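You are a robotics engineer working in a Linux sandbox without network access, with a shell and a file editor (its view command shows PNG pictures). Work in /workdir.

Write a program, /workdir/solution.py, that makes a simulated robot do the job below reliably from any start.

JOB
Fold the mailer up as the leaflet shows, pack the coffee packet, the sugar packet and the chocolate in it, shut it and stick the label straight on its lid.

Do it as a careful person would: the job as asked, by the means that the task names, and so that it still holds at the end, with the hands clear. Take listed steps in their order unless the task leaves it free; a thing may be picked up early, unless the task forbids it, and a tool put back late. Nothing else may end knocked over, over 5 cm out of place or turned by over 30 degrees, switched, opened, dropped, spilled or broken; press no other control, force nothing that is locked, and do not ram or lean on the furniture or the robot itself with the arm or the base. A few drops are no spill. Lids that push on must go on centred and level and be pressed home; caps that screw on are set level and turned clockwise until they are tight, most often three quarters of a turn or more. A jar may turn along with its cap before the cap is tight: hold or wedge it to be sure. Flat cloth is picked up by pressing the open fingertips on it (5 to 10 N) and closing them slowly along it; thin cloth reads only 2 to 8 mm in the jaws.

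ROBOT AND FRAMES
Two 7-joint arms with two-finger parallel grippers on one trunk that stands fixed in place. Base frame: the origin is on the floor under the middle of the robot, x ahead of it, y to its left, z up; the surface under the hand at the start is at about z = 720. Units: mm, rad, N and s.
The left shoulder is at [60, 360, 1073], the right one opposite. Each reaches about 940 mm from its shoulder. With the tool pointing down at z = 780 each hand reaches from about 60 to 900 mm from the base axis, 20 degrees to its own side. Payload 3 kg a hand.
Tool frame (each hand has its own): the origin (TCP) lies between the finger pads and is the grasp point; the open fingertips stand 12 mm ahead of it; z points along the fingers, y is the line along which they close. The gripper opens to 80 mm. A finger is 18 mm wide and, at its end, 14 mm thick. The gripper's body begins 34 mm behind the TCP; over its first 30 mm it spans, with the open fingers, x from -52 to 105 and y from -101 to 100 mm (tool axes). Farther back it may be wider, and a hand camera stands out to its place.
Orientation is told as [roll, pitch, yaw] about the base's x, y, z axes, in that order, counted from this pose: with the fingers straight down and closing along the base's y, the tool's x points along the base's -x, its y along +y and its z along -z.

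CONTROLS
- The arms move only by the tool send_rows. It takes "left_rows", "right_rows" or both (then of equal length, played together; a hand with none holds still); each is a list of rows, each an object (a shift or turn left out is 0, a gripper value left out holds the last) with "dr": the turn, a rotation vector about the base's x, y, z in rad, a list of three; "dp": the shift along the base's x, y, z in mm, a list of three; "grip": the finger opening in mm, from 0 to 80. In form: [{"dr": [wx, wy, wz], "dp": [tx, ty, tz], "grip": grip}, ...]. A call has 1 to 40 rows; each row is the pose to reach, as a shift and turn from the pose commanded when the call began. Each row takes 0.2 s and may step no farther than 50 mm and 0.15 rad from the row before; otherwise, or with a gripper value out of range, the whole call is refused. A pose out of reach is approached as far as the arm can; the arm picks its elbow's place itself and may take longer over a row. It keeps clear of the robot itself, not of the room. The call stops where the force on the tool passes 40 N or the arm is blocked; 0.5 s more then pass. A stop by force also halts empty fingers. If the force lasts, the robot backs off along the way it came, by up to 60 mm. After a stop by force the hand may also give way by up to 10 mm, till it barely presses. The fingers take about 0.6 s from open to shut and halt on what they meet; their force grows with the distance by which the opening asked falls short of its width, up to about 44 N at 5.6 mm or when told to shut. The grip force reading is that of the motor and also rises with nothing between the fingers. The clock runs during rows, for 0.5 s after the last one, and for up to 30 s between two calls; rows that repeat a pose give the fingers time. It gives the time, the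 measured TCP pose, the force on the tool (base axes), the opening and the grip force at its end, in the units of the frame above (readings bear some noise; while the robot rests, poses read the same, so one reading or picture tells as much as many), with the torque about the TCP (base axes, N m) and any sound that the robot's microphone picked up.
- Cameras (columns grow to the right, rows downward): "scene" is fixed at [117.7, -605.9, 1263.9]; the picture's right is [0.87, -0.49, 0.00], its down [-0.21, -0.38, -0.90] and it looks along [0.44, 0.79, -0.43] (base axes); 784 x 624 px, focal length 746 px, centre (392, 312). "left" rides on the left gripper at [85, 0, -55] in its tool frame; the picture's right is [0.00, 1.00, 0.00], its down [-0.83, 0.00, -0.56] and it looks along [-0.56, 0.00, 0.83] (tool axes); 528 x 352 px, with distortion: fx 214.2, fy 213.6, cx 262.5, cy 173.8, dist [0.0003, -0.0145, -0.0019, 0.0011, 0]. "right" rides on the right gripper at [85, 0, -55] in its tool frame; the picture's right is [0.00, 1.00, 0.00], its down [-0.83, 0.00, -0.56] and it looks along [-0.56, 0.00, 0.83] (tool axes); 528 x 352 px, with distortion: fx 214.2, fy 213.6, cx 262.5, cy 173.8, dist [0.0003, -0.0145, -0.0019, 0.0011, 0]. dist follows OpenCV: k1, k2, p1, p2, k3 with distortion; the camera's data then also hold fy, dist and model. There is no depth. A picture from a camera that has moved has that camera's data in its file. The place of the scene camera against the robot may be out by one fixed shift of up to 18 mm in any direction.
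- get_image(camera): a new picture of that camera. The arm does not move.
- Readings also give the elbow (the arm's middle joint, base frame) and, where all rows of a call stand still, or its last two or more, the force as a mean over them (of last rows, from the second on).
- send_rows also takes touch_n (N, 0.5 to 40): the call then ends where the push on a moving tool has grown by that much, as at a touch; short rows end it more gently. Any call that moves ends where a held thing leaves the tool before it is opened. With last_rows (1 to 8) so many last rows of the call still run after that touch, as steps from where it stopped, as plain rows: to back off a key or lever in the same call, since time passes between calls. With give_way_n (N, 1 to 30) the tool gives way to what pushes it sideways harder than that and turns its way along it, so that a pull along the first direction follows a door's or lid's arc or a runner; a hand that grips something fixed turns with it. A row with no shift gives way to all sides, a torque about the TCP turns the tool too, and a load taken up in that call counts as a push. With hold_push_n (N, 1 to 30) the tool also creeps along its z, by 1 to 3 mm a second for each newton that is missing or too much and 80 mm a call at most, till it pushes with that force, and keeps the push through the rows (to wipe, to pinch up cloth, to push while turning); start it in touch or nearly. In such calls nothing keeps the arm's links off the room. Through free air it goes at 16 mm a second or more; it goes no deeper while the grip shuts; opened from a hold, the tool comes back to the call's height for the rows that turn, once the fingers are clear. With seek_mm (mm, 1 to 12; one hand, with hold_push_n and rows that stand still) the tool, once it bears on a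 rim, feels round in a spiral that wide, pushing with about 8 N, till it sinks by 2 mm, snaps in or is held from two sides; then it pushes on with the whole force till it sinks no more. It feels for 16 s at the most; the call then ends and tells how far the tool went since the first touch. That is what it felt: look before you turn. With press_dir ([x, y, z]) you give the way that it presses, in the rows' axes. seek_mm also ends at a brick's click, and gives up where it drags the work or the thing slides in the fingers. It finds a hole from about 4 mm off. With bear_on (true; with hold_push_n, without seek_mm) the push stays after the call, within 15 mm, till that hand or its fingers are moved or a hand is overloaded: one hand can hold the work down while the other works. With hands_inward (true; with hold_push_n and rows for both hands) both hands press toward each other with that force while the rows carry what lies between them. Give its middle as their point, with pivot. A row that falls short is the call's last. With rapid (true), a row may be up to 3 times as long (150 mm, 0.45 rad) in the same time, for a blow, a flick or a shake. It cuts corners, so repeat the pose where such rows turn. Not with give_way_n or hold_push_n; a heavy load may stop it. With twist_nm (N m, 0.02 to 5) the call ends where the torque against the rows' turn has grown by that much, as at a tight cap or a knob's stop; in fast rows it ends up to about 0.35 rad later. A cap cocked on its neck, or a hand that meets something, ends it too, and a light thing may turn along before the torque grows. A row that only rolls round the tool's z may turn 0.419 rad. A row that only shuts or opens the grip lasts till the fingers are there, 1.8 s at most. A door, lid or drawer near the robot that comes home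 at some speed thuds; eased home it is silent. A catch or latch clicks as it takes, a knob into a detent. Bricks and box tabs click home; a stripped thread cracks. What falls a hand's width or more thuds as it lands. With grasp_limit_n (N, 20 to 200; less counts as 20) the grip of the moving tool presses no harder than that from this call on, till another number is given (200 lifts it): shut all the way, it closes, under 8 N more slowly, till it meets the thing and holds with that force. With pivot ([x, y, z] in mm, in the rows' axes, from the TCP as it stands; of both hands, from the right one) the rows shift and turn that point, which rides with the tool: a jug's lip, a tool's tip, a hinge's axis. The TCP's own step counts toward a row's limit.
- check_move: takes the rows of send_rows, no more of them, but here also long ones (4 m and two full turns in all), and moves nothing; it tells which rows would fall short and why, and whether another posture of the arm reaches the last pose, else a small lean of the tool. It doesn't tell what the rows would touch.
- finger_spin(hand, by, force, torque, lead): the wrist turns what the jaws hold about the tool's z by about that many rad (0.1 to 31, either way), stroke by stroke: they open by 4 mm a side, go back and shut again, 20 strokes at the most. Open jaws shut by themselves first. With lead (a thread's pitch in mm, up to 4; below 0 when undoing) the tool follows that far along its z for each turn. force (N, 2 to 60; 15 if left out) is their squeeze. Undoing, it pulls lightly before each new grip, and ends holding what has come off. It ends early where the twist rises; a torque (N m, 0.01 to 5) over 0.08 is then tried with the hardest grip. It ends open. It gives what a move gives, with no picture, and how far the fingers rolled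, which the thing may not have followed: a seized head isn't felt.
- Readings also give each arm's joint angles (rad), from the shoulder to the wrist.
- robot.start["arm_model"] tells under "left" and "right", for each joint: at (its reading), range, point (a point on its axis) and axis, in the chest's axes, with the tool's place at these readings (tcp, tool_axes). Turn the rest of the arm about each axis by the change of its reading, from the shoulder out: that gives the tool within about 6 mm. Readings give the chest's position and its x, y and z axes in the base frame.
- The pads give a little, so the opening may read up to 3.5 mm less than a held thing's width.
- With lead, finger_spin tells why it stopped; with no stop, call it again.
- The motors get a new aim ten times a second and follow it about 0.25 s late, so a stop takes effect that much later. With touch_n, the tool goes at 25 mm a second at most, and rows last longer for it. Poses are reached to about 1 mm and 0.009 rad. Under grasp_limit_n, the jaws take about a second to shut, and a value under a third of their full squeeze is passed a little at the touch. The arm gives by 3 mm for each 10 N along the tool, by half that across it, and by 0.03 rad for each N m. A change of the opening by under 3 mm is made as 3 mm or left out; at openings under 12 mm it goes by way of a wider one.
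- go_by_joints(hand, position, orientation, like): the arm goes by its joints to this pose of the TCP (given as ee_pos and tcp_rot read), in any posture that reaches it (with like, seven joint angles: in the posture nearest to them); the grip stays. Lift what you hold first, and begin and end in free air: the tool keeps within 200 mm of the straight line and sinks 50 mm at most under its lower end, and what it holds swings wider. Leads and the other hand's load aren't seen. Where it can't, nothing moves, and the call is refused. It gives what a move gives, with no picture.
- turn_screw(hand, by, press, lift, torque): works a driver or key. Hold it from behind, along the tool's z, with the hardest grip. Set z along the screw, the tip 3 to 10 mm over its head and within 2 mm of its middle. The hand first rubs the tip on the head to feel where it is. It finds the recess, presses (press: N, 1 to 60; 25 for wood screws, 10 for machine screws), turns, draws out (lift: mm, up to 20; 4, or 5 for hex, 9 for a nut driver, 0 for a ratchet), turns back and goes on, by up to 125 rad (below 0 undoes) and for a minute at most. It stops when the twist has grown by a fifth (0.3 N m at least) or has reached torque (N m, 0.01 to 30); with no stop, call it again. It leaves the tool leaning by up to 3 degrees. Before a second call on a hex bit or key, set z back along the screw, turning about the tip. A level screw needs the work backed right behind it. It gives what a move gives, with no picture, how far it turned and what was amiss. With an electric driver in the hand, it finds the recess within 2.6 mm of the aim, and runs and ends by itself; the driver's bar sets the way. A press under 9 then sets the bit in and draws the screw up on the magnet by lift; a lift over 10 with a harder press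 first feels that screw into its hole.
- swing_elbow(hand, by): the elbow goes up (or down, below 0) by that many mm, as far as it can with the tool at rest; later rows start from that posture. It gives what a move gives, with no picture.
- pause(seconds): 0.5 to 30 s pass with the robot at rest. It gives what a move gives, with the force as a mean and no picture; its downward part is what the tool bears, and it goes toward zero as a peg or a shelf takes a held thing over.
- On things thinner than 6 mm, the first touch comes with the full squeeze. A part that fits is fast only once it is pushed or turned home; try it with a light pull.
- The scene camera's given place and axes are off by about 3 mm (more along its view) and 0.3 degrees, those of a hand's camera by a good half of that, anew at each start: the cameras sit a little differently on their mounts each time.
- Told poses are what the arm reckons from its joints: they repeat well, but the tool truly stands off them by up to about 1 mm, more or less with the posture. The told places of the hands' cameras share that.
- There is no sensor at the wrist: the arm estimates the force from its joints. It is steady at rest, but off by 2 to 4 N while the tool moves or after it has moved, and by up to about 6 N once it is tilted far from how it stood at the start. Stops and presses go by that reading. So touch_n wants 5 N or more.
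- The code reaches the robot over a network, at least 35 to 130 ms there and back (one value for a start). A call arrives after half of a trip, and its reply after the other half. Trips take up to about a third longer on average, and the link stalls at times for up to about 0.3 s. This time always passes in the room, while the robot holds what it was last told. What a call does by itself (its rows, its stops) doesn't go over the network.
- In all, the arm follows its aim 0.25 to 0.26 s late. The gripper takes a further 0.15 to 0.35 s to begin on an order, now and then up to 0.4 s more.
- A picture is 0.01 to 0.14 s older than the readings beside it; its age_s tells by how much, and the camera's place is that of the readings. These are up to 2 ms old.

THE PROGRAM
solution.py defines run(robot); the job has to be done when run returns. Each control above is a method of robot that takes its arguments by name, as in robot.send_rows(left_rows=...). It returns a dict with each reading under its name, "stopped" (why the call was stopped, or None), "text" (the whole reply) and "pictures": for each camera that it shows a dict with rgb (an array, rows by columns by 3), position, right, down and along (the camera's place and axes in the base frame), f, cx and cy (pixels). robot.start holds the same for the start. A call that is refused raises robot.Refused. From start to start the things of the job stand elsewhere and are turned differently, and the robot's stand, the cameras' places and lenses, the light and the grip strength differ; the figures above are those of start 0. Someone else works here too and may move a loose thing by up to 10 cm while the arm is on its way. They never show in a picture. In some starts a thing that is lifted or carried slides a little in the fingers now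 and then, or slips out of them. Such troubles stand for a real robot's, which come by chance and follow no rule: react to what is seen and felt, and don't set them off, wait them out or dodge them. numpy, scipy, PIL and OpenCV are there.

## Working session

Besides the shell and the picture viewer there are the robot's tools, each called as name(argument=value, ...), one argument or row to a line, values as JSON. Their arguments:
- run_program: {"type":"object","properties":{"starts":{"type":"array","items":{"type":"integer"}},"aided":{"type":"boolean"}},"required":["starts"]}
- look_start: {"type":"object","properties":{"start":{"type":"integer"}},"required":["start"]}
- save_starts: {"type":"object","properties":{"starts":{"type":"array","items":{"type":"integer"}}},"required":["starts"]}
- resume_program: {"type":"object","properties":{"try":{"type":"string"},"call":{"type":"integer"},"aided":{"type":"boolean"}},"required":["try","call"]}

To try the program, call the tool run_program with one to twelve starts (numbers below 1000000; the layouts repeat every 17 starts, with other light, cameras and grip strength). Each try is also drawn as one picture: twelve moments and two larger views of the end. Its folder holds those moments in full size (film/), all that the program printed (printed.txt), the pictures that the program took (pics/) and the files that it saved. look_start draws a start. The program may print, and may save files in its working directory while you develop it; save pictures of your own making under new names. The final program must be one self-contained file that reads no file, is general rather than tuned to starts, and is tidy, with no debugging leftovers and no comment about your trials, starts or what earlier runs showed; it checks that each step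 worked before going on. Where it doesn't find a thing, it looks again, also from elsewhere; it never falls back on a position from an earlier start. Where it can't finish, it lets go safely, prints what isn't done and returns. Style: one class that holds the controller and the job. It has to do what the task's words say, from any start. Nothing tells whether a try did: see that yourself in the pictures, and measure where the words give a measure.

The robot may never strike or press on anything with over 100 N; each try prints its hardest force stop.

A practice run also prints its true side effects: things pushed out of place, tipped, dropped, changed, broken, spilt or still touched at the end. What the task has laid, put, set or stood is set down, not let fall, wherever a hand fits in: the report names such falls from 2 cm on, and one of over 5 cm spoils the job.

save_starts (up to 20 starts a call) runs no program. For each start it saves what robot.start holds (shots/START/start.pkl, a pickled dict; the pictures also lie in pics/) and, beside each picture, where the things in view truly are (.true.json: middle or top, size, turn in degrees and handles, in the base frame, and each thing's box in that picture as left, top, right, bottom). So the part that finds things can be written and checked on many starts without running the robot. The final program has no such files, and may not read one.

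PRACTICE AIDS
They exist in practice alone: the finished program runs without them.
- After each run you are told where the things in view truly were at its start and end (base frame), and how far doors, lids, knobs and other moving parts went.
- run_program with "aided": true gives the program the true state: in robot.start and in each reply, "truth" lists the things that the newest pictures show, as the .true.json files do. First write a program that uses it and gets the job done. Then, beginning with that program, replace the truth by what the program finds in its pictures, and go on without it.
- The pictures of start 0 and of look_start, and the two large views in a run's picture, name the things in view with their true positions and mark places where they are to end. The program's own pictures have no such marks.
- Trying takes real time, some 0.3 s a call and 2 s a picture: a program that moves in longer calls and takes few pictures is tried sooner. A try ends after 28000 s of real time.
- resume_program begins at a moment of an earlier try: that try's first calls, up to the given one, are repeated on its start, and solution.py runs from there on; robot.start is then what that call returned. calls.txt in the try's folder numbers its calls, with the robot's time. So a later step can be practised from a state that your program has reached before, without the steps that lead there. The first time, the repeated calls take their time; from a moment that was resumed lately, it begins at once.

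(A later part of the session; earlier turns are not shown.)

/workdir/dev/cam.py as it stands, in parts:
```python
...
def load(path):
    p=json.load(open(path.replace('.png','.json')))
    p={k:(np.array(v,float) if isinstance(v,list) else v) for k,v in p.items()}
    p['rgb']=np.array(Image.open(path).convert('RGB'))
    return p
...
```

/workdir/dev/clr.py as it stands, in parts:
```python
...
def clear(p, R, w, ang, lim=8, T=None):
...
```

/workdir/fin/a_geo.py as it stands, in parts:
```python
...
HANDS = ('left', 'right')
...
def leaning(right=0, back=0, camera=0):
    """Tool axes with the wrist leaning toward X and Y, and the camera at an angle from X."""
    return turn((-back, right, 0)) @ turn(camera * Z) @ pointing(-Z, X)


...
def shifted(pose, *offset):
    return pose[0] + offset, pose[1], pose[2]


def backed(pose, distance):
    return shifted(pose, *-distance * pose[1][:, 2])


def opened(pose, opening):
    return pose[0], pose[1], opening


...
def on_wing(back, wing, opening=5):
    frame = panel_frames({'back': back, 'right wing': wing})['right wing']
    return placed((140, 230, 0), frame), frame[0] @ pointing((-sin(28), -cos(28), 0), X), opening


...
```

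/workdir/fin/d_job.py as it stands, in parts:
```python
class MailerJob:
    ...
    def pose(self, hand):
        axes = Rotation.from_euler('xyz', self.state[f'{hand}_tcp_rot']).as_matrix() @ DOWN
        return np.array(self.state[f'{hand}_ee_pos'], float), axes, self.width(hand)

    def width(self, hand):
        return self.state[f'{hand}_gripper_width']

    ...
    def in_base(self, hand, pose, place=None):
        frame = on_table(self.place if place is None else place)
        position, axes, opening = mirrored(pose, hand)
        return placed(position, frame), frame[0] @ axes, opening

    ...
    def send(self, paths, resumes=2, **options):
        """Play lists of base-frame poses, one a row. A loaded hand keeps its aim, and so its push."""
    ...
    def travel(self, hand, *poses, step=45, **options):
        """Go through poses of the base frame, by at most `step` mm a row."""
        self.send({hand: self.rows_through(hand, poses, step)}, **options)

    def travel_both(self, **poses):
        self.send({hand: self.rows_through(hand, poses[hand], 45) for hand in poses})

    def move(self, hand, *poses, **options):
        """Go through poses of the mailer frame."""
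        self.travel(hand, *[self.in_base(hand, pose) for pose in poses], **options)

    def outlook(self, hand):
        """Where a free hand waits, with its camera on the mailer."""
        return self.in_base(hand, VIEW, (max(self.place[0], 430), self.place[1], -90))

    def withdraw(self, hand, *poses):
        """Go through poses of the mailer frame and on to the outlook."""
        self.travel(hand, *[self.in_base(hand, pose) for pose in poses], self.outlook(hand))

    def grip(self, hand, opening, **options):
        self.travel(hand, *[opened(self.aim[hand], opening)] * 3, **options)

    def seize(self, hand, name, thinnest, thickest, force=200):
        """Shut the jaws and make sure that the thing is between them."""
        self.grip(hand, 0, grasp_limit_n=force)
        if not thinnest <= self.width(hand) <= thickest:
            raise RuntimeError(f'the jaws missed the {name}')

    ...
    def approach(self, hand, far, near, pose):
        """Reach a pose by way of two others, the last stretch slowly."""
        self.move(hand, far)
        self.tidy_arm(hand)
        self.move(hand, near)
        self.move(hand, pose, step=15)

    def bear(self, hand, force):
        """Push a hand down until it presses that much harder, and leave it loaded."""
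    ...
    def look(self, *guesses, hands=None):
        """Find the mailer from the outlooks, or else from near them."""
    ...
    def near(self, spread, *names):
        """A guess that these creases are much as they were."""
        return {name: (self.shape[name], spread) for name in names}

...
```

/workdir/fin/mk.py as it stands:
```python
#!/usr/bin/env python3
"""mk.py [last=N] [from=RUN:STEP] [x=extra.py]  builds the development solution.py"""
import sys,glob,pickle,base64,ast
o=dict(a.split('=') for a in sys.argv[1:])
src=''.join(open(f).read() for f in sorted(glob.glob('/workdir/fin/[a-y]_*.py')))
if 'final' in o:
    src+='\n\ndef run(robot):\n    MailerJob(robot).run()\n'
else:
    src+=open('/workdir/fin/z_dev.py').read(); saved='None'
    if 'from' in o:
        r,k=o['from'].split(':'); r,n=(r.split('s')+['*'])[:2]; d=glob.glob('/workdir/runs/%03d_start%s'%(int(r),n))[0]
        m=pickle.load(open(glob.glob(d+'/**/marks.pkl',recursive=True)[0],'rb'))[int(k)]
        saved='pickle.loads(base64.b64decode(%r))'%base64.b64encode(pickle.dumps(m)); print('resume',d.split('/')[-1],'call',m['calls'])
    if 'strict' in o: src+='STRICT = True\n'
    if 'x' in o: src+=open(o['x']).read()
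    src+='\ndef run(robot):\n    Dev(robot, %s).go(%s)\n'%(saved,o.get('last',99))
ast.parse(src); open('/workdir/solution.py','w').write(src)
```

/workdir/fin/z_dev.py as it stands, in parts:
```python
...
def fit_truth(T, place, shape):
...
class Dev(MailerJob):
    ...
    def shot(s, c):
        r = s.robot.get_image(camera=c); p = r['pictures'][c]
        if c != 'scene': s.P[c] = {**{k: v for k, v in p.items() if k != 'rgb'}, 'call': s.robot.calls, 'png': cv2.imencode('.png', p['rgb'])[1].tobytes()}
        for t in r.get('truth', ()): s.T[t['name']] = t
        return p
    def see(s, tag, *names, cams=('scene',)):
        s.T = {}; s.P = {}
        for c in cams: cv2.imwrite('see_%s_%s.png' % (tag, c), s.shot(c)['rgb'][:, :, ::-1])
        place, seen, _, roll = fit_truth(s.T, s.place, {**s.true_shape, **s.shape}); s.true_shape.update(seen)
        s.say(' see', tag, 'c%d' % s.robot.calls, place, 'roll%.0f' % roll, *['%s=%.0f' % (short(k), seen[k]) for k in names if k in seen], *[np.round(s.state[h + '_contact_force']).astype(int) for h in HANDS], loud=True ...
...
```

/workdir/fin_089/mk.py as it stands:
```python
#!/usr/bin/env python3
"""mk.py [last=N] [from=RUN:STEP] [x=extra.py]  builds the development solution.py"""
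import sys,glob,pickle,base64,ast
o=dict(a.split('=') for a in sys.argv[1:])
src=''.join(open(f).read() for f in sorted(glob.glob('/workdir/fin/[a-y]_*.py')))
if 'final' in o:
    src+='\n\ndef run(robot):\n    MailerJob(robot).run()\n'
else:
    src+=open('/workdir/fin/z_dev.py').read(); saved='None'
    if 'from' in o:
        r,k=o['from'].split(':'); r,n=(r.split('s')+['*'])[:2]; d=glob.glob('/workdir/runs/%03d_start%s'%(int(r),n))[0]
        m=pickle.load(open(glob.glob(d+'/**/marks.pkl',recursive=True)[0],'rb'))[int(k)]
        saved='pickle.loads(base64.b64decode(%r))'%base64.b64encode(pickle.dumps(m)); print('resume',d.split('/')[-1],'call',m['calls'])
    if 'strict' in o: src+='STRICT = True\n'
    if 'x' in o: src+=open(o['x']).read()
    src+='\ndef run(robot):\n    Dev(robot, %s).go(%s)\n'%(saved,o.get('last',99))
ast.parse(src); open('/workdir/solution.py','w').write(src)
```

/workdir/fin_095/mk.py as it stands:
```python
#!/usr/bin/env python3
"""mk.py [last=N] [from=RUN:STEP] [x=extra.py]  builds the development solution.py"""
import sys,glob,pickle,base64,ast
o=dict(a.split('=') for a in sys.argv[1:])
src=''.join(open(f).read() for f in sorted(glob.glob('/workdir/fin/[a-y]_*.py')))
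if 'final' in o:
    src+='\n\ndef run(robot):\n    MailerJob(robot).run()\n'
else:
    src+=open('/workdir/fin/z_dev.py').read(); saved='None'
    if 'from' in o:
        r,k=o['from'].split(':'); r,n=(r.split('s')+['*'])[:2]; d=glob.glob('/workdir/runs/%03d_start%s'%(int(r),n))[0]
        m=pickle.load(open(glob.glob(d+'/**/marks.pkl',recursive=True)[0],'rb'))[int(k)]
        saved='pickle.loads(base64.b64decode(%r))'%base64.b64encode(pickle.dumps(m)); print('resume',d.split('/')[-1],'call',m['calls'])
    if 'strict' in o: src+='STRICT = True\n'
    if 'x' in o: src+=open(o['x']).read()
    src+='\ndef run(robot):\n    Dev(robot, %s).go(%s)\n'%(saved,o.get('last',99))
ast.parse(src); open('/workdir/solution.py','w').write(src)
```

```bash
cd /workdir/fin; cat > /workdir/dev/x3.py <<'E'
def exp(self):
    self.place=np.array([364.,-74,-90]); self.aim={h:opened(shifted(self.pose(h),0,0,-3),None) for h in HANDS}; self.loaded=set(HANDS); self.holder=None; self.shape['back']=46
    def show(t): print(t,*['%s %s F%s T%s w%.0f'%(h[0],self.pose(h)[0].round(1),np.round(self.state[h+'_contact_force']),self.state[h+'_wrist_torque'],self.width(h)) for h in HANDS],(self.state.get('stopped') or '')[:70])
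    show('start')
    for k in range(12):
        try: self.send({h:[opened(shifted(self.aim[h],2.2,2,0),None)] for h in HANDS})
        except RuntimeError as e: show('stop'); self.see('stop','back','front','right outer wall','right wall top','right inner wall','right front ear',cams=('scene','right','left')); break
        show(k)
    self.see('end','back','front','right outer wall','right wall top','right inner wall','right front ear',cams=('scene',))
    for k in range(3):
        try: self.send({h:[opened(shifted(self.aim[h],4.4*j,4*j,0),None) for j in range(1,6)] for h in HANDS})
        except RuntimeError as e: show('stop'); break
        show(k)
    self.see('end2','back','front','right outer wall','right wall top','right inner wall','right front ear',cams=('scene',))
Dev.steps=lambda s:[('x',lambda:None),('x',lambda:exp(s))]
E
./mk.py from=104s26:1 x=/workdir/dev/x3.py strict=1
```

```text
resume 104_start26 call 16
```

resume_program(
  try="104_start26",
  call=96,
  aided=true,
)

```text
start 26: the program ran to its end; ended at 191 s after 12 calls; force stops 2, the hardest at 40 N; side effects: parcel right side is still touched; picture: runs/105_start26/film.png
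truly, at the start (base frame, mm): mailer middle [429.0, -23.0, 721.0], turned -80.0 degrees; coffee packet middle [645.0, 465.0, 738.0], turned -177.0 degrees; mailer inside top [433.0, -22.0, 723.0], turned -80.0 degrees; sugar packet middle [645.0, 377.0, 737.0], turned 178.0 degrees; chocolate middle [644.0, 289.0, 736.0], turned -178.0 degrees; label middle [591.0, -372.0, 795.0], turned -94.0 degrees; mailer right outer wall middle [455.0, -166.0, 721.0], turned to 0.0 degrees (shut 90.0, open 0.0); mailer right back ear middle [556.0, -139.0, 721.0], turned to 0.0 degrees (shut 90.0, open 0.0); mailer right wall top middle [462.0, -205.0, 721.0], turned to 0.0 degrees (shut 90.0, open 0.0); mailer right inner wall middle [468.0, -244.0, 721.0], turned to 0.0 degrees (shut 90.0, open 0.0); mailer right front ear middle [351.0, -175.0, 721.0], turned to -0.0 degrees (shut 90.0, open 0.0); order board middle [645.0, 370.0, 735.0], turned 180.0 degrees; mailer back wall middle [533.0, -5.0, 721.0], turned to -0.0 degrees (shut 90.0, open 0.0); mailer right lid wing middle [658.0, -109.0, 721.0], turned to 0.0 degrees (shut 90.0, open 0.0); mailer front wall middle [326.0, -41.0, 721.0], turned to 0.0 degrees (shut 90.0, open 0.0); label feeder middle [617.0, -374.0, 757.0], turned -94.0 degrees
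truly, at the end (base frame, mm): mailer middle [372.0, -91.0, 722.0], turned -92.0 degrees; mailer inside top [376.0, -91.0, 723.0], turned -92.0 degrees; label middle [591.0, -372.0, 795.0], turned -94.0 degrees; mailer right back ear middle [462.0, -230.0, 745.0], turned to -0.0 degrees (shut 90.0, open 0.0); mailer left inner wall middle [379.0, 133.0, 722.0], turned to 0.0 degrees (shut 90.0, open 0.0); mailer left wall top middle [378.0, 94.0, 722.0], turned to -0.0 degrees (shut 90.0, open 0.0); mailer right outer wall middle [366.0, -236.0, 722.0], turned to -0.0 degrees (shut 90.0, open 0.0); mailer left outer wall middle [377.0, 54.0, 722.0], turned to 0.0 degrees (shut 90.0, open 0.0); mailer left back ear middle [471.0, 42.0, 745.0], turned to 0.0 degrees (shut 90.0, open 0.0); mailer right wall top middle [365.0, -276.0, 722.0], turned to 0.1 degrees (shut 90.0, open 0.0); mailer back wall middle [468.0, -94.0, 746.0], turned to 42.5 degrees (shut 90.0, open 0.0); mailer right inner wall middle [364.0, -315.0, 722.0], turned to -0.0 degrees (shut 90.0, open 0.0); mailer right lid wing middle [540.0, -222.0, 817.0], turned to 0.0 degrees (shut 90.0, open 0.0); mailer right front ear middle [263.0, -224.0, 722.0], turned to 1.1 degrees (shut 90.0, open 0.0); mailer left front ear middle [272.0, 49.0, 722.0], turned to 0.1 degrees (shut 90.0, open 0.0); mailer lid middle [544.0, -97.0, 816.0], turned to 0.0 degrees (shut 90.0, open 0.0)
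truly, parts that move: mailer right outer wall turns from 90 (shut) to 0 (open) degrees: 0 at the start, 0 to 0.6 on the way, -0 at the end; mailer right back ear turns from 90 (shut) to 0 (open) degrees: 0 at the start, 0 to 0 on the way, -0 at the end; mailer right wall top turns from 90 (shut) to 0 (open) degrees: 0 at the start, 0 to 0.1 on the way, 0.1 at the end; mailer right inner wall turns from 90 (shut) to 0 (open) degrees: 0 at the start, 0 to 0 on the way, -0 at the end; mailer right front ear turns from 90 (shut) to 0 (open) degrees: -0 at the start, -0 to 3.2 on the way, 1.1 at the end; mailer back wall turns from 90 (shut) to 0 (open) degrees: -0 at the start, -1.4 to 93 on the way, 42.5 at the end; mailer right lid wing turns from 90 (shut) to 0 (open) degrees: 0 at the start, 0 to 0 on the way, 0 at the end; mailer front wall turns from 90 (shut) to 0 (open) degrees: 0 at the start, -5.7 to 0 on the way, -0 at the end
start l [394.5  86.5 735.1] F[-3. -1.  6.] T[0.06, -0.32, -0.05] w0 r [ 394.3 -233.6  735.1] F[-0. -3.  9.] T[0.08, 0.22, -0.03] w0 
0 l [395.9  87.3 735.2] F[-4. -4.  6.] T[0.06, -0.31, -0.04] w0 r [ 394.8 -232.7  735.1] F[-3. -5. 11.] T[-0.02, 0.28, 0.02] w0 
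1 l [397.7  89.3 735.3] F[-4. -5.  4.] T[0.13, -0.34, -0.11] w0 r [ 397.7 -230.8  735.1] F[-2. -4. 11.] T[0.01, 0.22, 0.06] w0 
2 l [400.2  91.2 735.2] F[-5. -5.  6.] T[0.18, -0.42, -0.14] w0 r [ 399.5 -228.8  735.2] F[-4. -6. 13.] T[0.12, 0.05, 0.0] w0 
3 l [402.   93.  735.4] F[-4. -6.  6.] T[0.07, -0.29, -0.01] w0 r [ 401.3 -226.5  735.2] F[-4. -6. 12.] T[0.14, 0.18, 0.04] w0 
4 l [404.2  95.1 735.2] F[-4. -6.  4.] T[-0.09, -0.34, -0.14] w0 r [ 404.  -224.7  735.4] F[-3. -5. 11.] T[0.14, 0.2, 0.01] w0 
stop l [405.9  96.6 735.4] F[-1. -4. -3.] T[0.06, -0.23, 0.0] w0 r [ 406.1 -222.6  735.4] F[ 1. -1. -0.] T[0.09, 0.21, 0.06] w9 stopped in row 1 (right hand): the force on the tool passed its limit 
 see stop c25 [370.2 -92.3 -92. ] roll0 back=43 front=-0 ROW=-0 RWT=0 RIW=-0 RFE=1 [-1 -4 -3] [ 1 -1  0]
 see end c26 [370.2 -92.3 -92. ] roll0 back=43 front=-0 ROW=-0 RWT=0 RIW=-0 RFE=1 [-1 -4 -3] [ 1 -1  0]
stop l [426.8 115.  735.3] F[ 0. -3. -2.] T[0.28, -0.09, 0.09] w0 r [ 426.1 -204.8  735.4] F[ 1. -1.  1.] T[0.06, 0.08, 0.13] w0 stopped in row 5 (right hand): the force on the tool passed its limit 
 see end2 c28 [371.5 -90.9 -92. ] roll0 back=42 front=-0 ROW=0 RWT=0 RIW=-0 RFE=1 [ 0 -3 -2] [ 1 -1  1]
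DONE
```

```bash
cd /workdir/runs/105_start26; ls . pics film; python -c "
import cv2,numpy as np
a=[cv2.imread(f) for f in ('see_stop_scene.png','see_end2_scene.png','see_stop_right.png','see_stop_left.png')]
top=np.hstack([cv2.resize(i[330:624,150:560],None,fx=2,fy=2,interpolation=cv2.INTER_CUBIC) for i in a[:2]])
bot=np.hstack([cv2.resize(i,(820,546),interpolation=cv2.INTER_CUBIC) for i in a[2:]])
cv2.imwrite('/workdir/dev/view/a.png',np.vstack([top,bot]))"
```

```text
.:
calls.txt
dev.txt
film
film.png
log.pkl
marks.pkl
pics
printed.txt
see_end2_scene.png
see_end_scene.png
see_stop_left.png
see_stop_right.png
see_stop_scene.png
solution.py

film:
00_0s.png
01_19s.png
02_31s.png
03_52s.png
04_66s.png
05_89s.png
06_100s.png
07_125s.png
08_144s.png
09_172s.png
10_188s.png
11_191s.png

pics:
128_scene.json
128_scene.png
129_right.json
129_right.png
130_left.json
130_left.png
131_scene.json
131_scene.png
133_scene.json
133_scene.png
```

View /workdir/dev/view/a.png

```text
The path /workdir/dev/view/a.png does not exist. Please provide a valid path.
```

View /workdir/runs/105_start26/see_stop_scene.png

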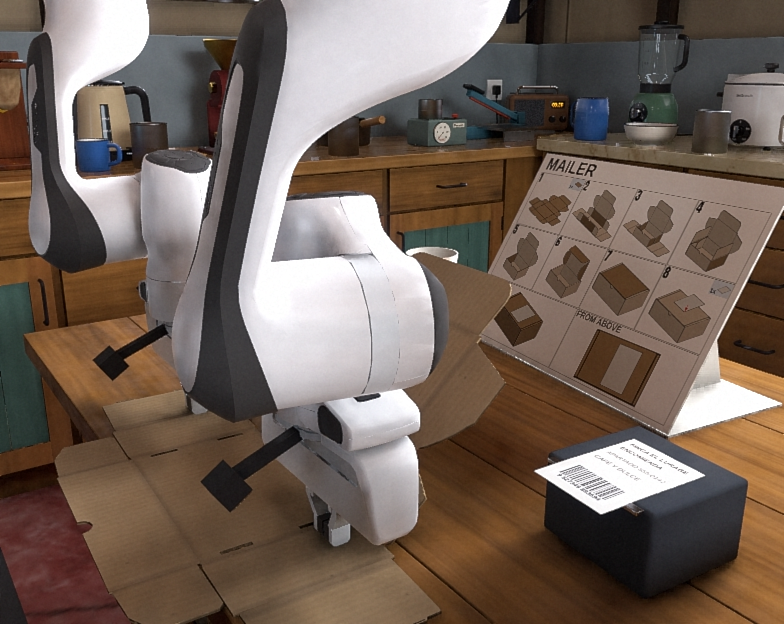

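```bash
cat /workdir/dev/data.py; ls /workdir/view | head -3
```

```text
"""dataset of looks with fitted truth"""
import sys,pickle,glob,os
exec(open('/workdir/solution.py').read())
def picture(p):
    q={k:(np.array(v,float) if isinstance(v,list) else v) for k,v in p.items() if k!='png'}
    q['rgb']=cv2.imdecode(np.frombuffer(p['png'],np.uint8),1); return q
def looks(lo=75,hi=999,kind='look'):
    out=[]
    for d in sorted(glob.glob('/workdir/runs/*')):
        n=int(os.path.basename(d)[:3])
        if lo<=n<=hi and os.path.exists(d+'/log.pkl'):
            if not os.path.exists(d+'/looks.pkl'):
                L=[e for e in pickle.load(open(d+'/log.pkl','rb')) if e['kind']!='move']; sh={}
                for k,e in enumerate(L):
                    e['id']='%s:%d'%(os.path.basename(d).replace('_start','s'),k)
                    if e['kind']=='look' and 'T' in e and n<83:
                        p,s_,_,_=fit_truth(e['T'],e['place'],e['true_shape']); e['true_place']=p; e['seen']=s_; e['true_shape']={**e['true_shape'],**s_}
                pickle.dump(L,open(d+'/looks.pkl','wb'))
            out+=[e for e in pickle.load(open(d+'/looks.pkl','rb')) if e['kind']==kind]
    return out
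def tile(ims,cols,name='a',scale=1):
    from PIL import Image
    ims=[cv2.resize(i,None,fx=scale,fy=scale,interpolation=cv2.INTER_AREA if scale<1 else cv2.INTER_CUBIC) for i in ims]; ims+=[ims[0]*0]*(-len(ims)%cols)
    Image.fromarray(np.vstack([np.hstack(ims[k:k+cols]) for k in range(0,len(ims),cols)])).save('/workdir/view/%s.png'%name)
a.png
b.png
edges.png
```

```bash
cd /workdir/fin; cat > /workdir/dev/x3.py <<'E'
def exp(self):
    self.place=np.array([364.,-74,-90]); self.aim={h:opened(shifted(self.pose(h),0,0,-3),None) for h in HANDS}; self.loaded=set(); self.holder=None; self.shape['back']=44
    def show(t): print(t,*['%s %s F%s w%.0f'%(h[0],self.pose(h)[0].round(1),np.round(self.state[h+'_contact_force']),self.width(h)) for h in HANDS],(self.state.get('stopped') or '')[8:78])
    def up():
        self.loaded.clear(); self.aim={h:self.pose(h) for h in HANDS}; self.travel_both(**{h:[shifted(self.aim[h],0,0,15)] for h in HANDS})
        self.T={}; self.shot('scene'); self.place=fit_truth(self.T,self.place,self.shape)[0]; print('   card',self.place)
    def trial(name,opening,force,goal,x=160,y=30,axes=leaning(camera=-90),step=6):
        up()
        self.travel_both(**{h:[self.in_base(h,(np.array([x,y,26.]),axes,opening))]*4 for h in HANDS})
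        for h in HANDS: self.move(h,(np.array([x,y,10.]),axes,opening),step=2,touch_n=8); self.loaded.add(h)
        for h in HANDS: self.bear(h,force)
        way=np.array([*(np.array(goal)-self.place[:2]),0]); n=int(np.linalg.norm(way)/step)+1; show(name+' start')
        try: self.send({h:[opened(shifted(self.aim[h],*way*j/n),None) for j in range(1,n+1)] for h in HANDS})
        except RuntimeError as e: pass
        show(name+' end')
    trial('open24',24,9,(420,-20))
    trial('open24 back',24,9,(364,-74))
    trial('shut',0,9,(420,-20))
    trial('shut back',0,9,(364,-74))
    trial('shut5',0,5,(420,-20))
    trial('shut5 back',0,5,(364,-74))
    trial('open24',24,9,(420,-20))
    up()
Dev.steps=lambda s:[('x',lambda:None),('x',lambda:exp(s))]
E
./mk.py from=104s26:1 x=/workdir/dev/x3.py strict=1
```

```text
resume 104_start26 call 16
```

resume_program(
  try="104_start26",
  call=96,
  aided=true,
)

```text
start 26: the program ran to its end; ended at 256 s after 58 calls; force stops 5, the hardest at 54 N; side effects: none; picture: runs/106_start26/film.png
truly, at the start (base frame, mm): mailer middle [429.0, -23.0, 721.0], turned -80.0 degrees; coffee packet middle [645.0, 465.0, 738.0], turned -177.0 degrees; mailer inside top [433.0, -22.0, 723.0], turned -80.0 degrees; sugar packet middle [645.0, 377.0, 737.0], turned 178.0 degrees; chocolate middle [644.0, 289.0, 736.0], turned -178.0 degrees; label middle [591.0, -372.0, 795.0], turned -94.0 degrees; mailer right outer wall middle [455.0, -166.0, 721.0], turned to 0.0 degrees (shut 90.0, open 0.0); mailer right back ear middle [556.0, -139.0, 721.0], turned to 0.0 degrees (shut 90.0, open 0.0); mailer right wall top middle [462.0, -205.0, 721.0], turned to 0.0 degrees (shut 90.0, open 0.0);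 mailer right inner wall middle [468.0, -244.0, 721.0], turned to 0.0 degrees (shut 90.0, open 0.0); mailer right front ear middle [351.0, -175.0, 721.0], turned to -0.0 degrees (shut 90.0, open 0.0); order board middle [645.0, 370.0, 735.0], turned 180.0 degrees; mailer back wall middle [533.0, -5.0, 721.0], turned to -0.0 degrees (shut 90.0, open 0.0); mailer right lid wing middle [658.0, -109.0, 721.0], turned to 0.0 degrees (shut 90.0, open 0.0); mailer front wall middle [326.0, -41.0, 721.0], turned to 0.0 degrees (shut 90.0, open 0.0); label feeder middle [617.0, -374.0, 757.0], turned -94.0 degrees
truly, at the end (base frame, mm): mailer middle [368.0, -71.0, 722.0], turned -94.0 degrees; label middle [591.0, -372.0, 795.0], turned -94.0 degrees; mailer left outer wall middle [377.0, 73.0, 722.0], turned to -0.0 degrees (shut 90.0, open 0.0); mailer right outer wall middle [359.0, -216.0, 721.0], turned to -0.0 degrees (shut 90.0, open 0.0); mailer left wall top middle [379.0, 113.0, 722.0], turned to 0.0 degrees (shut 90.0, open 0.0); mailer right wall top middle [357.0, -256.0, 722.0], turned to 0.2 degrees (shut 90.0, open 0.0); mailer right back ear middle [455.0, -213.0, 745.0], turned to -0.0 degrees (shut 90.0, open 0.0); mailer left back ear middle [472.0, 59.0, 745.0], turned to 0.0 degrees (shut 90.0, open 0.0); mailer right inner wall middle [354.0, -295.0, 722.0], turned to -0.0 degrees (shut 90.0, open 0.0); mailer left inner wall middle [382.0, 152.0, 722.0], turned to 0.0 degrees (shut 90.0, open 0.0); mailer left front ear middle [272.0, 71.0, 722.0], turned to 0.1 degrees (shut 90.0, open 0.0); mailer right front ear middle [256.0, -201.0, 722.0], turned to 1.1 degrees (shut 90.0, open 0.0); mailer right lid wing middle [535.0, -207.0, 815.0],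 turned to 0.0 degrees (shut 90.0, open 0.0); mailer back wall middle [464.0, -77.0, 746.0], turned to 41.6 degrees (shut 90.0, open 0.0); mailer front wall middle [263.0, -65.0, 721.0], turned to -0.0 degrees (shut 90.0, open 0.0); mailer lid middle [542.0, -82.0, 815.0], turned to -0.1 degrees (shut 90.0, open 0.0)
truly, parts that move: mailer right outer wall turns from 90 (shut) to 0 (open) degrees: 0 at the start, 0 to 0 on the way, -0 at the end; mailer right back ear turns from 90 (shut) to 0 (open) degrees: 0 at the start, 0 to 0 on the way, -0 at the end; mailer right wall top turns from 90 (shut) to 0 (open) degrees: 0 at the start, 0 to 0.3 on the way, 0.2 at the end; mailer right inner wall turns from 90 (shut) to 0 (open) degrees: 0 at the start, 0 to 0 on the way, -0 at the end; mailer right front ear turns from 90 (shut) to 0 (open) degrees: -0 at the start, -0 to 1.1 on the way, 1.1 at the end; mailer back wall turns from 90 (shut) to 0 (open) degrees: -0 at the start, -0 to 43.3 on the way, 41.6 at the end; mailer right lid wing turns from 90 (shut) to 0 (open) degrees: 0 at the start, 0 to 0 on the way, 0 at the end; mailer front wall turns from 90 (shut) to 0 (open) degrees: 0 at the start, -0.2 to 0 on the way, -0 at the end
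   card [ 359.4 -102.2  -91.7]
open24 start l [394.5  56.5 735.2] F[-3.  0.  5.] w24 r [ 384.  -263.1  735.2] F[-2. -2. 13.] w24 
open24 end l [397.3  59.9 735.2] F[ 1. -2. -2.] w24 r [ 386.9 -258.8  735.4] F[ 1. -1.  1.] w24 in row 3 (right hand): the force on the tool passed its limit at 46 N 
   card [362.7 -98.9 -92.1]
open24 back start l [399.   59.5 735. ] F[-2.  1.  7.] w24 r [ 386.8 -259.9  735.1] F[-0. -2. 12.] w24 
open24 back end l [399.3  63.4 735.2] F[-1. -2. -3.] w24 r [ 387.3 -255.7  735.4] F[ 1. -0.  1.] w24 in row 3 (right hand): the force on the tool passed its limit at 40 N 
   card [362.9 -94.4 -92.2]
shut start l [399.5  64.2 735. ] F[-1. -1.  7.] w0 r [ 387.1 -255.3  735.3] F[-1. -2. 12.] w0 
shut end l [404.9  71.2 735.3] F[ 0. -2.  0.] w0 r [ 392.9 -247.7  735.2] F[-0. -2.  2.] w0 in row 4 (right hand): the force on the tool passed its limit at 48 N 
   card [368.9 -86.9 -92.7]
shut back start l [406.3  71.7 735.2] F[-2. -0.  8.] w0 r [ 391.4 -248.2  735.3] F[-2. -3. 11.] w0 
shut back end l [402.2  82.7 735.2] F[ 0. -4.  6.] w0 r [ 387.  -236.7  735.3] F[ 2. -7. 12.] w0 
   card [365.  -76.1 -92.8]
shut5 start l [402.2  81.6 735.2] F[ 0. -2.  3.] w0 r [ 387.1 -236.8  735.1] F[-0. -3.  6.] w0 
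shut5 end l [404.4  82.8 735.3] F[-0. -3. -1.] w0 r [ 389.3 -234.8  735.4] F[ 1. -2.  1.] w0 in row 3 (right hand): the force on the tool passed its limit at 40 N 
   card [368.1 -72.9 -93.2]
shut5 back start l [407.2  84.7 735.2] F[-0. -0.  5.] w0 r [ 388.5 -234.1  735.1] F[ 2. -2.  7.] w0 
shut5 back end l [404.2  84.1 735.3] F[ 2. -1.  4.] w0 r [ 386.2 -235.3  735.2] F[4. 1. 6.] w0 
   card [365.2 -73.9 -93.2]
open24 start l [403.8  84.7 735.3] F[-3.  0.  7.] w24 r [ 386.5 -235.5  735.3] F[ 0. -3. 10.] w24 
open24 end l [405.4  86.7 735.3] F[-0. -0. -1.] w24 r [ 388.3 -233.2  735.3] F[ 2. -0.  3.] w24 in row 3 (right hand): the force on the tool passed its limit at 54 N 
   card [368.  -71.5 -93.5]
DONE
```

```bash
cd /workdir/fin; cat > /workdir/dev/x3.py <<'E'
def exp(self):
    self.place=np.array([364.,-90,-90]); self.aim={h:self.pose(h) for h in HANDS}; self.loaded=set(); self.holder=None; self.shape['back']=44
    N=('back','lid','left wing','front','base','right front ear')
    self.travel_both(**{h:[shifted(self.aim[h],0,0,60),self.outlook(h)] for h in HANDS})
    for goal in ((435,-10,-90),(364,-74,-93),(435,-10,-90)):
        self.look(self.near(8,'back','left wing')); self.see('a',*N)
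        back,wing=self.shape['back'],self.shape['left wing']
        pose=on_wing(back,wing,60)
        self.approach('left',shifted(backed(pose,60),40,0,20),backed(pose,60),pose)
        self.seize('left','wing',0.8,7); self.see('b',*N)
        start=self.place.copy()
        for k in (1,2):
            self.travel('left',*[self.in_base('left',opened(pose,0),start+(goal-start)*s) for s in np.linspace((k-1)/2,k/2,6)[1:]])
            self.see('c%d'%k,*N)
        self.place=np.array(goal,float); self.grip('left',40)
        self.withdraw('left',backed(opened(pose,40),60),shifted(backed(opened(pose,40),60),100,0,40))
    self.look(self.near(8,'back','left wing')); self.see('d',*N)
Dev.steps=lambda s:[('x',lambda:None),('x',lambda:exp(s))]
E
./mk.py from=104s26:1 x=/workdir/dev/x3.py strict=1
```

```text
resume 104_start26 call 16
```

resume_program(
  try="104_start26",
  call=96,
  aided=true,
)

```text
start 26: the program ran to its end; ended at 279 s after 71 calls; force stops 0; side effects: none; picture: runs/107_start26/film.png
truly, at the start (base frame, mm): mailer middle [429.0, -23.0, 721.0], turned -80.0 degrees; coffee packet middle [645.0, 465.0, 738.0], turned -177.0 degrees; mailer inside top [433.0, -22.0, 723.0], turned -80.0 degrees; sugar packet middle [645.0, 377.0, 737.0], turned 178.0 degrees; chocolate middle [644.0, 289.0, 736.0], turned -178.0 degrees; label middle [591.0, -372.0, 795.0], turned -94.0 degrees; mailer right outer wall middle [455.0, -166.0, 721.0], turned to 0.0 degrees (shut 90.0, open 0.0); mailer right back ear middle [556.0, -139.0, 721.0], turned to 0.0 degrees (shut 90.0, open 0.0); mailer right wall top middle [462.0, -205.0, 721.0], turned to 0.0 degrees (shut 90.0, open 0.0); mailer right inner wall middle [468.0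, -244.0, 721.0], turned to 0.0 degrees (shut 90.0, open 0.0); mailer right front ear middle [351.0, -175.0, 721.0], turned to -0.0 degrees (shut 90.0, open 0.0); order board middle [645.0, 370.0, 735.0], turned 180.0 degrees; mailer back wall middle [533.0, -5.0, 721.0], turned to -0.0 degrees (shut 90.0, open 0.0); mailer right lid wing middle [658.0, -109.0, 721.0], turned to 0.0 degrees (shut 90.0, open 0.0); mailer front wall middle [326.0, -41.0, 721.0], turned to 0.0 degrees (shut 90.0, open 0.0); label feeder middle [617.0, -374.0, 757.0], turned -94.0 degrees
truly, at the end (base frame, mm): mailer middle [435.0, -7.0, 722.0], turned -91.0 degrees; coffee packet middle [645.0, 465.0, 738.0], turned -177.0 degrees; mailer inside top [439.0, -7.0, 723.0], turned -91.0 degrees; sugar packet middle [645.0, 377.0, 737.0], turned 178.0 degrees; chocolate middle [644.0, 289.0, 736.0], turned -178.0 degrees; label middle [591.0, -372.0, 795.0], turned -94.0 degrees; mailer left lid wing middle [610.0, 116.0, 817.0], turned to 4.6 degrees (shut 90.0, open 0.0); mailer left inner wall middle [437.0, 218.0, 722.0], turned to 0.0 degrees (shut 90.0, open 0.0); mailer left wall top middle [437.0, 178.0, 722.0], turned to -0.0 degrees (shut 90.0, open 0.0); mailer right inner wall middle [433.0, -231.0, 722.0], turned to -0.0 degrees (shut 90.0, open 0.0); mailer left back ear middle [532.0, 129.0, 745.0], turned to 0.0 degrees (shut 90.0, open 0.0); mailer left outer wall middle [437.0, 138.0, 722.0], turned to 0.0 degrees (shut 90.0, open 0.0); mailer right wall top middle [433.0, -191.0, 722.0], turned to 0.1 degrees (shut 90.0, open 0.0); mailer left front ear middle [332.0, 131.0, 722.0], turned to 0.1 degrees (shut 90.0, open 0.0); mailer right lid wing middle [609.0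, -133.0, 815.0], turned to 0.0 degrees (shut 90.0, open 0.0); mailer right outer wall middle [434.0, -152.0, 722.0], turned to 0.1 degrees (shut 90.0, open 0.0)
truly, parts that move: mailer right outer wall turns from 90 (shut) to 0 (open) degrees: 0 at the start, 0 to 0.1 on the way, 0.1 at the end; mailer right back ear turns from 90 (shut) to 0 (open) degrees: 0 at the start, 0 to 0 on the way, -0 at the end; mailer right wall top turns from 90 (shut) to 0 (open) degrees: 0 at the start, 0 to 0.1 on the way, 0.1 at the end; mailer right inner wall turns from 90 (shut) to 0 (open) degrees: 0 at the start, 0 to 0 on the way, -0 at the end; mailer right front ear turns from 90 (shut) to 0 (open) degrees: -0 at the start, -0 to 1.1 on the way, 1.1 at the end; mailer back wall turns from 90 (shut) to 0 (open) degrees: -0 at the start, -0 to 43.3 on the way, 42 at the end; mailer right lid wing turns from 90 (shut) to 0 (open) degrees: 0 at the start, 0 to 0 on the way, 0 at the end; mailer front wall turns from 90 (shut) to 0 (open) degrees: 0 at the start, -0.2 to 0 on the way, -0.2 at the end
 see a c30 [ 359.4 -102.3  -91.7] roll0 back=44 lid=0 LW=5 base=0 [ 0 -2 -1] [0 0 2]
 see b c38 [ 359.2 -102.1  -91.8] roll0 back=43 lid=0 LW=4 base=0 [-2 -2  0] [ 0 -2  1]
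 see c1 c40 [397.2 -56.2 -90.8] roll0 back=43 lid=-0 LW=4 base=0 [ 0 -1 -1] [ 0 -1  1]
 see c2 c42 [436.  -10.  -89.7] roll0 back=43 lid=-1 LW=4 base=0 [-2 -2 -1] [ 0 -1  1]
 see a c51 [436.  -10.  -89.7] roll-0 back=43 lid=-1 LW=4 front=-0 base=0 [ 0 -1 -2] [-1 -3  1]
 see b c59 [436.  -10.  -89.7] roll0 back=43 lid=-1 LW=4 base=0 [-1  2 -3] [ 0 -2  0]
 see c1 c61 [398.9 -41.  -91.8] roll0 back=42 lid=-0 LW=4 base=0 [ 0 -2 -1] [-1 -2  0]
 see c2 c63 [364.6 -75.  -92.7] roll0 back=42 lid=0 LW=4 base=0 [-2  0  0] [ 0 -1  0]
 see a c69 [364.2 -73.9 -93. ] roll0 back=42 lid=0 LW=4 base=0 [ 2 -3 -1] [ 0 -2  0]
 see b c74 [364.3 -73.8 -93. ] roll0 back=42 lid=0 LW=4 base=0 [-1 -1  0] [ 0 -1  1]
 see c1 c76 [400.3 -40.  -91.5] roll0 back=42 lid=-0 LW=4 base=0 [0 0 0] [ 0 -1  1]
 see c2 c78 [435.2  -6.2 -90.6] roll0 back=42 lid=-1 LW=5 base=0 [ 0 -3 -1] [ 0 -2  1]
 see d c87 [435.1  -6.7 -90.6] roll0 back=42 lid=-0 LW=5 front=-0 base=0 [-3 -3  0] [ 0 -1  1]
DONE
```

```bash
cd /workdir/runs; for s in 17 18 19 23 25 28 29 30 32 33; do echo "== $s"; grep -E "lid_is_raised|raise_back_wal|back_wall_stan|drag c|RESUME c(.?[0-9][0-9]|1..) |back_wall_is_s|blank_is_t" 104_start$s/dev.txt | cut -c1-110; done; python - <<'E'
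import pickle,glob,collections
c=collections.Counter()
for f in glob.glob('/workdir/runs/104_*/log.pkl'):
    for e in pickle.load(open(f,'rb')):
        if e['kind']=='move':
            for h in ('left','right'):
                if e[h+'_gripper_width']<0.7 and e[h+'_gripper_force']>10: c[(e['where'].startswith(('peel','lay')) and h=='right',e[h+'_gripper_width'])]+=1
print(sorted(c.items()))
E
```

```text
== 17
 drag c43 [392 107 -87] e[0.2 0.2 0. ] q0.92 
 drag c67 [387 109 -89] e[0.4 0.1 0. ] q0.93 
 lid_is_raised c102 [375 107 -88] e[-0.4 -0.2  0.1] q0.92 back=48 LW=7
 drag c126 [424 128 -90] e[-0.2  0.1  0.1] q0.88 
 raise_back_wal c146 [421 129 -88] e[ 0.9 -1.1 -0. ] q0.84 back=137
 raise_back_wal c154 [406 129 -85] e[ 0.7 -1.1 -0.1] q0.81 back=130 LBE=-17(-23)
 back_wall_stan c172 [397 130 -81] e[-0.1  0.7  0.1] q0.82 back=91
 blank_is_tippe c178 [421 133 -81] e[ 0.5 -0.3  0.1] q0.84 base=72 back=76(72) lift=3(10)
 back_wall_is_s c315 [435 133 -93] e[0.3 1.4 0. ] q0.70 back=88
   RESUME c326 stopped in row 3 (right hand): the held thing left the tool; the comma
== 18
 drag c46 [435 -50 -90] e[-0.1 -1.1 -0.1] q0.95 
   RESUME c63 stopped in row 19 (right hand): the force on the tool passed its limit
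 lid_is_raised c81 [410 -59 -84] e[-0.3 -1.2 -0.2] q0.93 back=40 LW=6
 drag c108 [432 -61 -89] e[-0.6 -1.4 -0.2] q0.94 
 raise_back_wal c134 [424 -61 -83] e[ 0.3 -1.7 -0.2] q0.85 back=134 LBE=-6(-1)
 raise_back_wal c142 [407 -63 -79] e[-0.3 -1.5 -0.1] q0.86 back=125 LBE=-19(-23)
 back_wall_stan c162 [399 -64 -75] e[-0.2 -0.6 -0.2] q0.90 back=92
 blank_is_tippe c172 [423 -58 -75] e[ 0.2 -0.8 -0. ] q0.90 base=72 back=73 lift=5(10)
 back_wall_is_s c324 [476 -27 -90] e[-0.5 -0.3 -0.2] q0.71 back=88
== 19
 drag c45 [438  60 -88] e[-0.2 -0.4 -0.1] q0.95 
 drag c72 [432  60 -90] e[-0.2 -0.4  0. ] q0.95 
 lid_is_raised c108 [416  56 -88] e[-0.3 -0.7 -0. ] q0.93 back=48 LW=8
 raise_back_wal c131 [408  58 -82] e[ 0.7 -0.2 -0.2] q0.87 back=132 LBE=-6(-1)
   HANDGAP 12 raise_back_wall:1129
   HANDGAP 12 raise_back_wall:1130
 raise_back_wal c139 [391  55 -78] e[ 0.4 -0.4 -0.2] q0.87 back=123 lid=4(1)
 back_wall_stan c162 [382  52 -74] e[-0.3  0.2 -0. ] q0.90 back=90
 blank_is_tippe c167 [401  57 -74] e[ 0.1 -0.2 -0.1] q0.92 base=71 back=73 lift=5(8)
 back_wall_is_s c317 [475 110 -89] e[-0.1  1.8 -0.2] q0.79 back=89
   RESUME c323 stopped in row 3 (right hand): the held thing left the tool; the comma
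== 23
 drag c44 [331 -49 -90] e[-0.1 -0.3 -0.2] q0.95 
 lid_is_raised c78 [319 -55 -92] e[-0.9 -0.6 -0.2] q0.93 back=50 LW=4
 drag c105 [415 -51 -90] e[-1.1 -0.6 -0.1] q0.92 
 raise_back_wal c131 [395 -50 -81] e[-1.3 -1.  -0.2] q0.91 back=129 LBE=-4(-1)
  TROUBLE c131 the blank slid under the hand [('raise_back_wall', 1124)]
 back_wall_stan c144 [354 -43 -64] e[-0.9 -0.7 -0.4] q0.58 back=67(63) lid=16(0) RBE=-5(-1)
  CHECK c144 back_wall_stands ()
 drag c169 [406 -50 -86] e[-1.6 -0.8 -0.2] q0.71 back=57(62)
 raise_back_wal c196 [396 -48 -80] e[-1.4 -1.2 -0. ] q0.90 back=133 LBE=-5(-1)
   HANDGAP 12 raise_back_wall:1127
   HANDGAP 12 raise_back_wall:1129
   HANDGAP 11 raise_back_wall:1130
 raise_back_wal c204 [380 -50 -76] e[-1.3 -0.8 -0.2] q0.85 back=125 LBE=-21(-28)
 back_wall_stan c227 [372 -51 -73] e[-1.  -0.4 -0.3] q0.89 back=94 LBE=-25(-28)
 blank_is_tippe c232 [402 -42 -73] e[-0.4  0.1 -0.1] q0.93 base=73 back=75 lift=8(13)
 back_wall_is_s c383 [460 -49 -89] e[-1.4 -0.1  0. ] q0.67 back=88 ROW=49(46)
== 25
 drag c43 [489 -18 -93] e[-0.1 -0.6 -0.1] q0.95 
 drag c72 [483 -20 -91] e[-0.2 -0.8 -0.1] q0.95 
   RESUME c93 stopped in row 8 (right hand): the force on the tool passed its limit 
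 lid_is_raised c112 [469 -23 -90] e[-0.6 -0.5 -0.1] q0.93 back=47 LW=5
 raise_back_wal c139 [460 -22 -84] e[-0.3 -1.1 -0.2] q0.81 back=134 LBE=-5(-1)
 raise_back_wal c147 [445 -23 -80] e[-0.  -1.  -0.1] q0.78 back=125 LBE=-20(-24)
 back_wall_stan c172 [437 -24 -76] e[-0.2 -0.6 -0.2] q0.89 back=92
 blank_is_tippe c178 [463 -18 -76] e[ 0.5 -0.  -0.1] q0.91 base=72 back=74(72) lift=6(11)
 back_wall_is_s c328 [485 -26 -89] e[-0.6  0.8 -0.3] q0.72 back=89
   RESUME c334 stopped in row 3 (right hand): the held thing left the tool; the comma
== 28
 drag c45 [434 -68 -90] e[-0.8  0.3 -0.1] q0.95 
 lid_is_raised c83 [417 -75 -89] e[-0.8 -0.4 -0.2] q0.93 back=47 LW=11
 raise_back_wal c109 [416 -74 -86] e[-0.9 -1.   0. ] q0.90 back=136
 raise_back_wal c117 [403 -76 -83] e[-1.3 -1.2  0.1] q0.85 back=131 LBE=-21(-25)
 back_wall_stan c136 [395 -76 -79] e[-0.4  0.8 -0.2] q0.89 back=92
 blank_is_tippe c146 [421 -73 -79] e[ 0.   0.5 -0.1] q0.94 base=72 back=76(72) lift=5(11)
 back_wall_is_s c304 [473  12 -89] e[-1.5  0.1 -0. ] q0.80 back=88
   RESUME c311 stopped in row 3 (right hand): the held thing left the tool; the comma
== 29
 drag c40 [379 100 -89] e[-0.8 -0.1  0.2] q0.95 
   RESUME c59 stopped in row 19 (right hand): the force on the tool passed its limit
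 lid_is_raised c74 [354  91 -82] e[-1.2 -0.1  0.1] q0.93 back=40 LW=5
 drag c98 [433 129 -90] e[-1.3 -0.3  0.2] q0.94 
 raise_back_wal c117 [428 130 -88] e[-1.3 -0.6 -0.1] q0.87 back=136
 raise_back_wal c125 [414 131 -84] e[-0.4 -0.5 -0.1] q0.80 back=130 LBE=-19(-25)
 back_wall_stan c142 [409 130 -83] e[-0.9  0.1 -0. ] q0.89 back=92
 blank_is_tippe c148 [436 134 -83] e[-0.9  0.1  0.1] q0.93 base=72 back=76(72) lift=5(11)
 back_wall_is_s c285 [453 166 -88] e[-1.4  1.6 -0.1] q0.85 back=89
   RESUME c292 stopped in row 3 (right hand): the held thing left the tool; the comma
== 30
 drag c44 [385  30 -91] e[ 0.   0.4 -0. ] q0.95 
 drag c72 [382  30 -90] e[0.1 0.  0. ] q0.95 
   RESUME c89 stopped in row 19 (right hand): the force on the tool passed its limit
 lid_is_raised c104 [348  19 -81] e[ 0.1  0.1 -0.1] q0.94 back=36 LW=5
 drag c132 [434  59 -90] e[-0.2  0.5 -0.1] q0.94 
 raise_back_wal c156 [425  61 -84] e[-0.2 -0.4 -0.1] q0.86 back=133 LBE=-4(-1)
 raise_back_wal c164 [408  58 -81] e[-0.2 -0.2 -0. ] q0.86 back=125 LBE=-15(-18)
 back_wall_stan c189 [400  57 -77] e[-0.5  0.3 -0.1] q0.92 back=85
 blank_is_tippe c194 [419  62 -78] e[ 0.   0.8 -0.1] q0.93 base=71 back=73 lift=3(8)
 back_wall_is_s c340 [474 108 -89] e[-0.8  1.  -0. ] q0.74 back=89
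== 32
 drag c41 [335  90 -89] e[ 0.4 -0.2 -0.1] q0.95 
 drag c66 [332  90 -90] e[ 0.1 -0.3 -0. ] q0.95 
 lid_is_raised c99 [320  88 -89] e[-0.1 -0.6  0. ] q0.93 back=48 LW=8
 drag c127 [381  91 -90] e[-0.4 -0.6 -0. ] q0.93 
 raise_back_wal c146 [380  92 -88] e[ 0.6 -0.3 -0.3] q0.80 back=137
 raise_back_wal c154 [361  93 -84] e[ 0.6 -0.6 -0.3] q0.83 back=130 LBE=-15(-20)
 back_wall_stan c172 [352  93 -80] e[ 0.2  0.8 -0.1] q0.83 back=90 LBE=-15(-20)
 blank_is_tippe c177 [373  96 -81] e[ 0.4 -0.4  0.1] q0.93 base=71 back=72 lift=6(8)
 back_wall_is_s c318 [440  51 -90] e[-0.4  0.1  0.1] q0.70 back=89
== 33
 drag c41 [337  41 -92] e[ 0.8  0.6 -0.1] q0.95 
 drag c69 [333  40 -90] e[ 1.1  0.8 -0.2] q0.95 
   RESUME c88 stopped in row 4 (right hand): the force on the tool passed its limit 
 lid_is_raised c102 [321  36 -91] e[ 0.2  0.4 -0.2] q0.92 back=48 LW=10
 drag c130 [433  69 -91] e[ 0.1  0.7 -0.2] q0.90 
 raise_back_wal c154 [430  70 -87] e[ 0.5  0.3 -0.2] q0.88 back=136
 raise_back_wal c162 [414  68 -84] e[ 0.8  0.2 -0.2] q0.84 back=129 LBE=-14(-19)
 back_wall_stan c185 [406  67 -80] e[ 0.3  1.4 -0.1] q0.88 back=90
 blank_is_tippe c191 [426  69 -80] e[-0.2  0.8 -0.2] q0.89 base=71 back=74(71) lift=4(8)
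 back_wall_is_s c329 [461  65 -94] e[0.3 2.5 0.1] q0.68 back=88
   RESUME c339 stopped in row 31 (right hand): the held thing left the tool; the comm
   RESUME c341 stopped in row 3 (right hand): the held thing left the tool; the comma
[((False, 0.0), 1362), ((True, 0.3), 25), ((True, 0.4), 8), ((True, 0.5), 4)]
```

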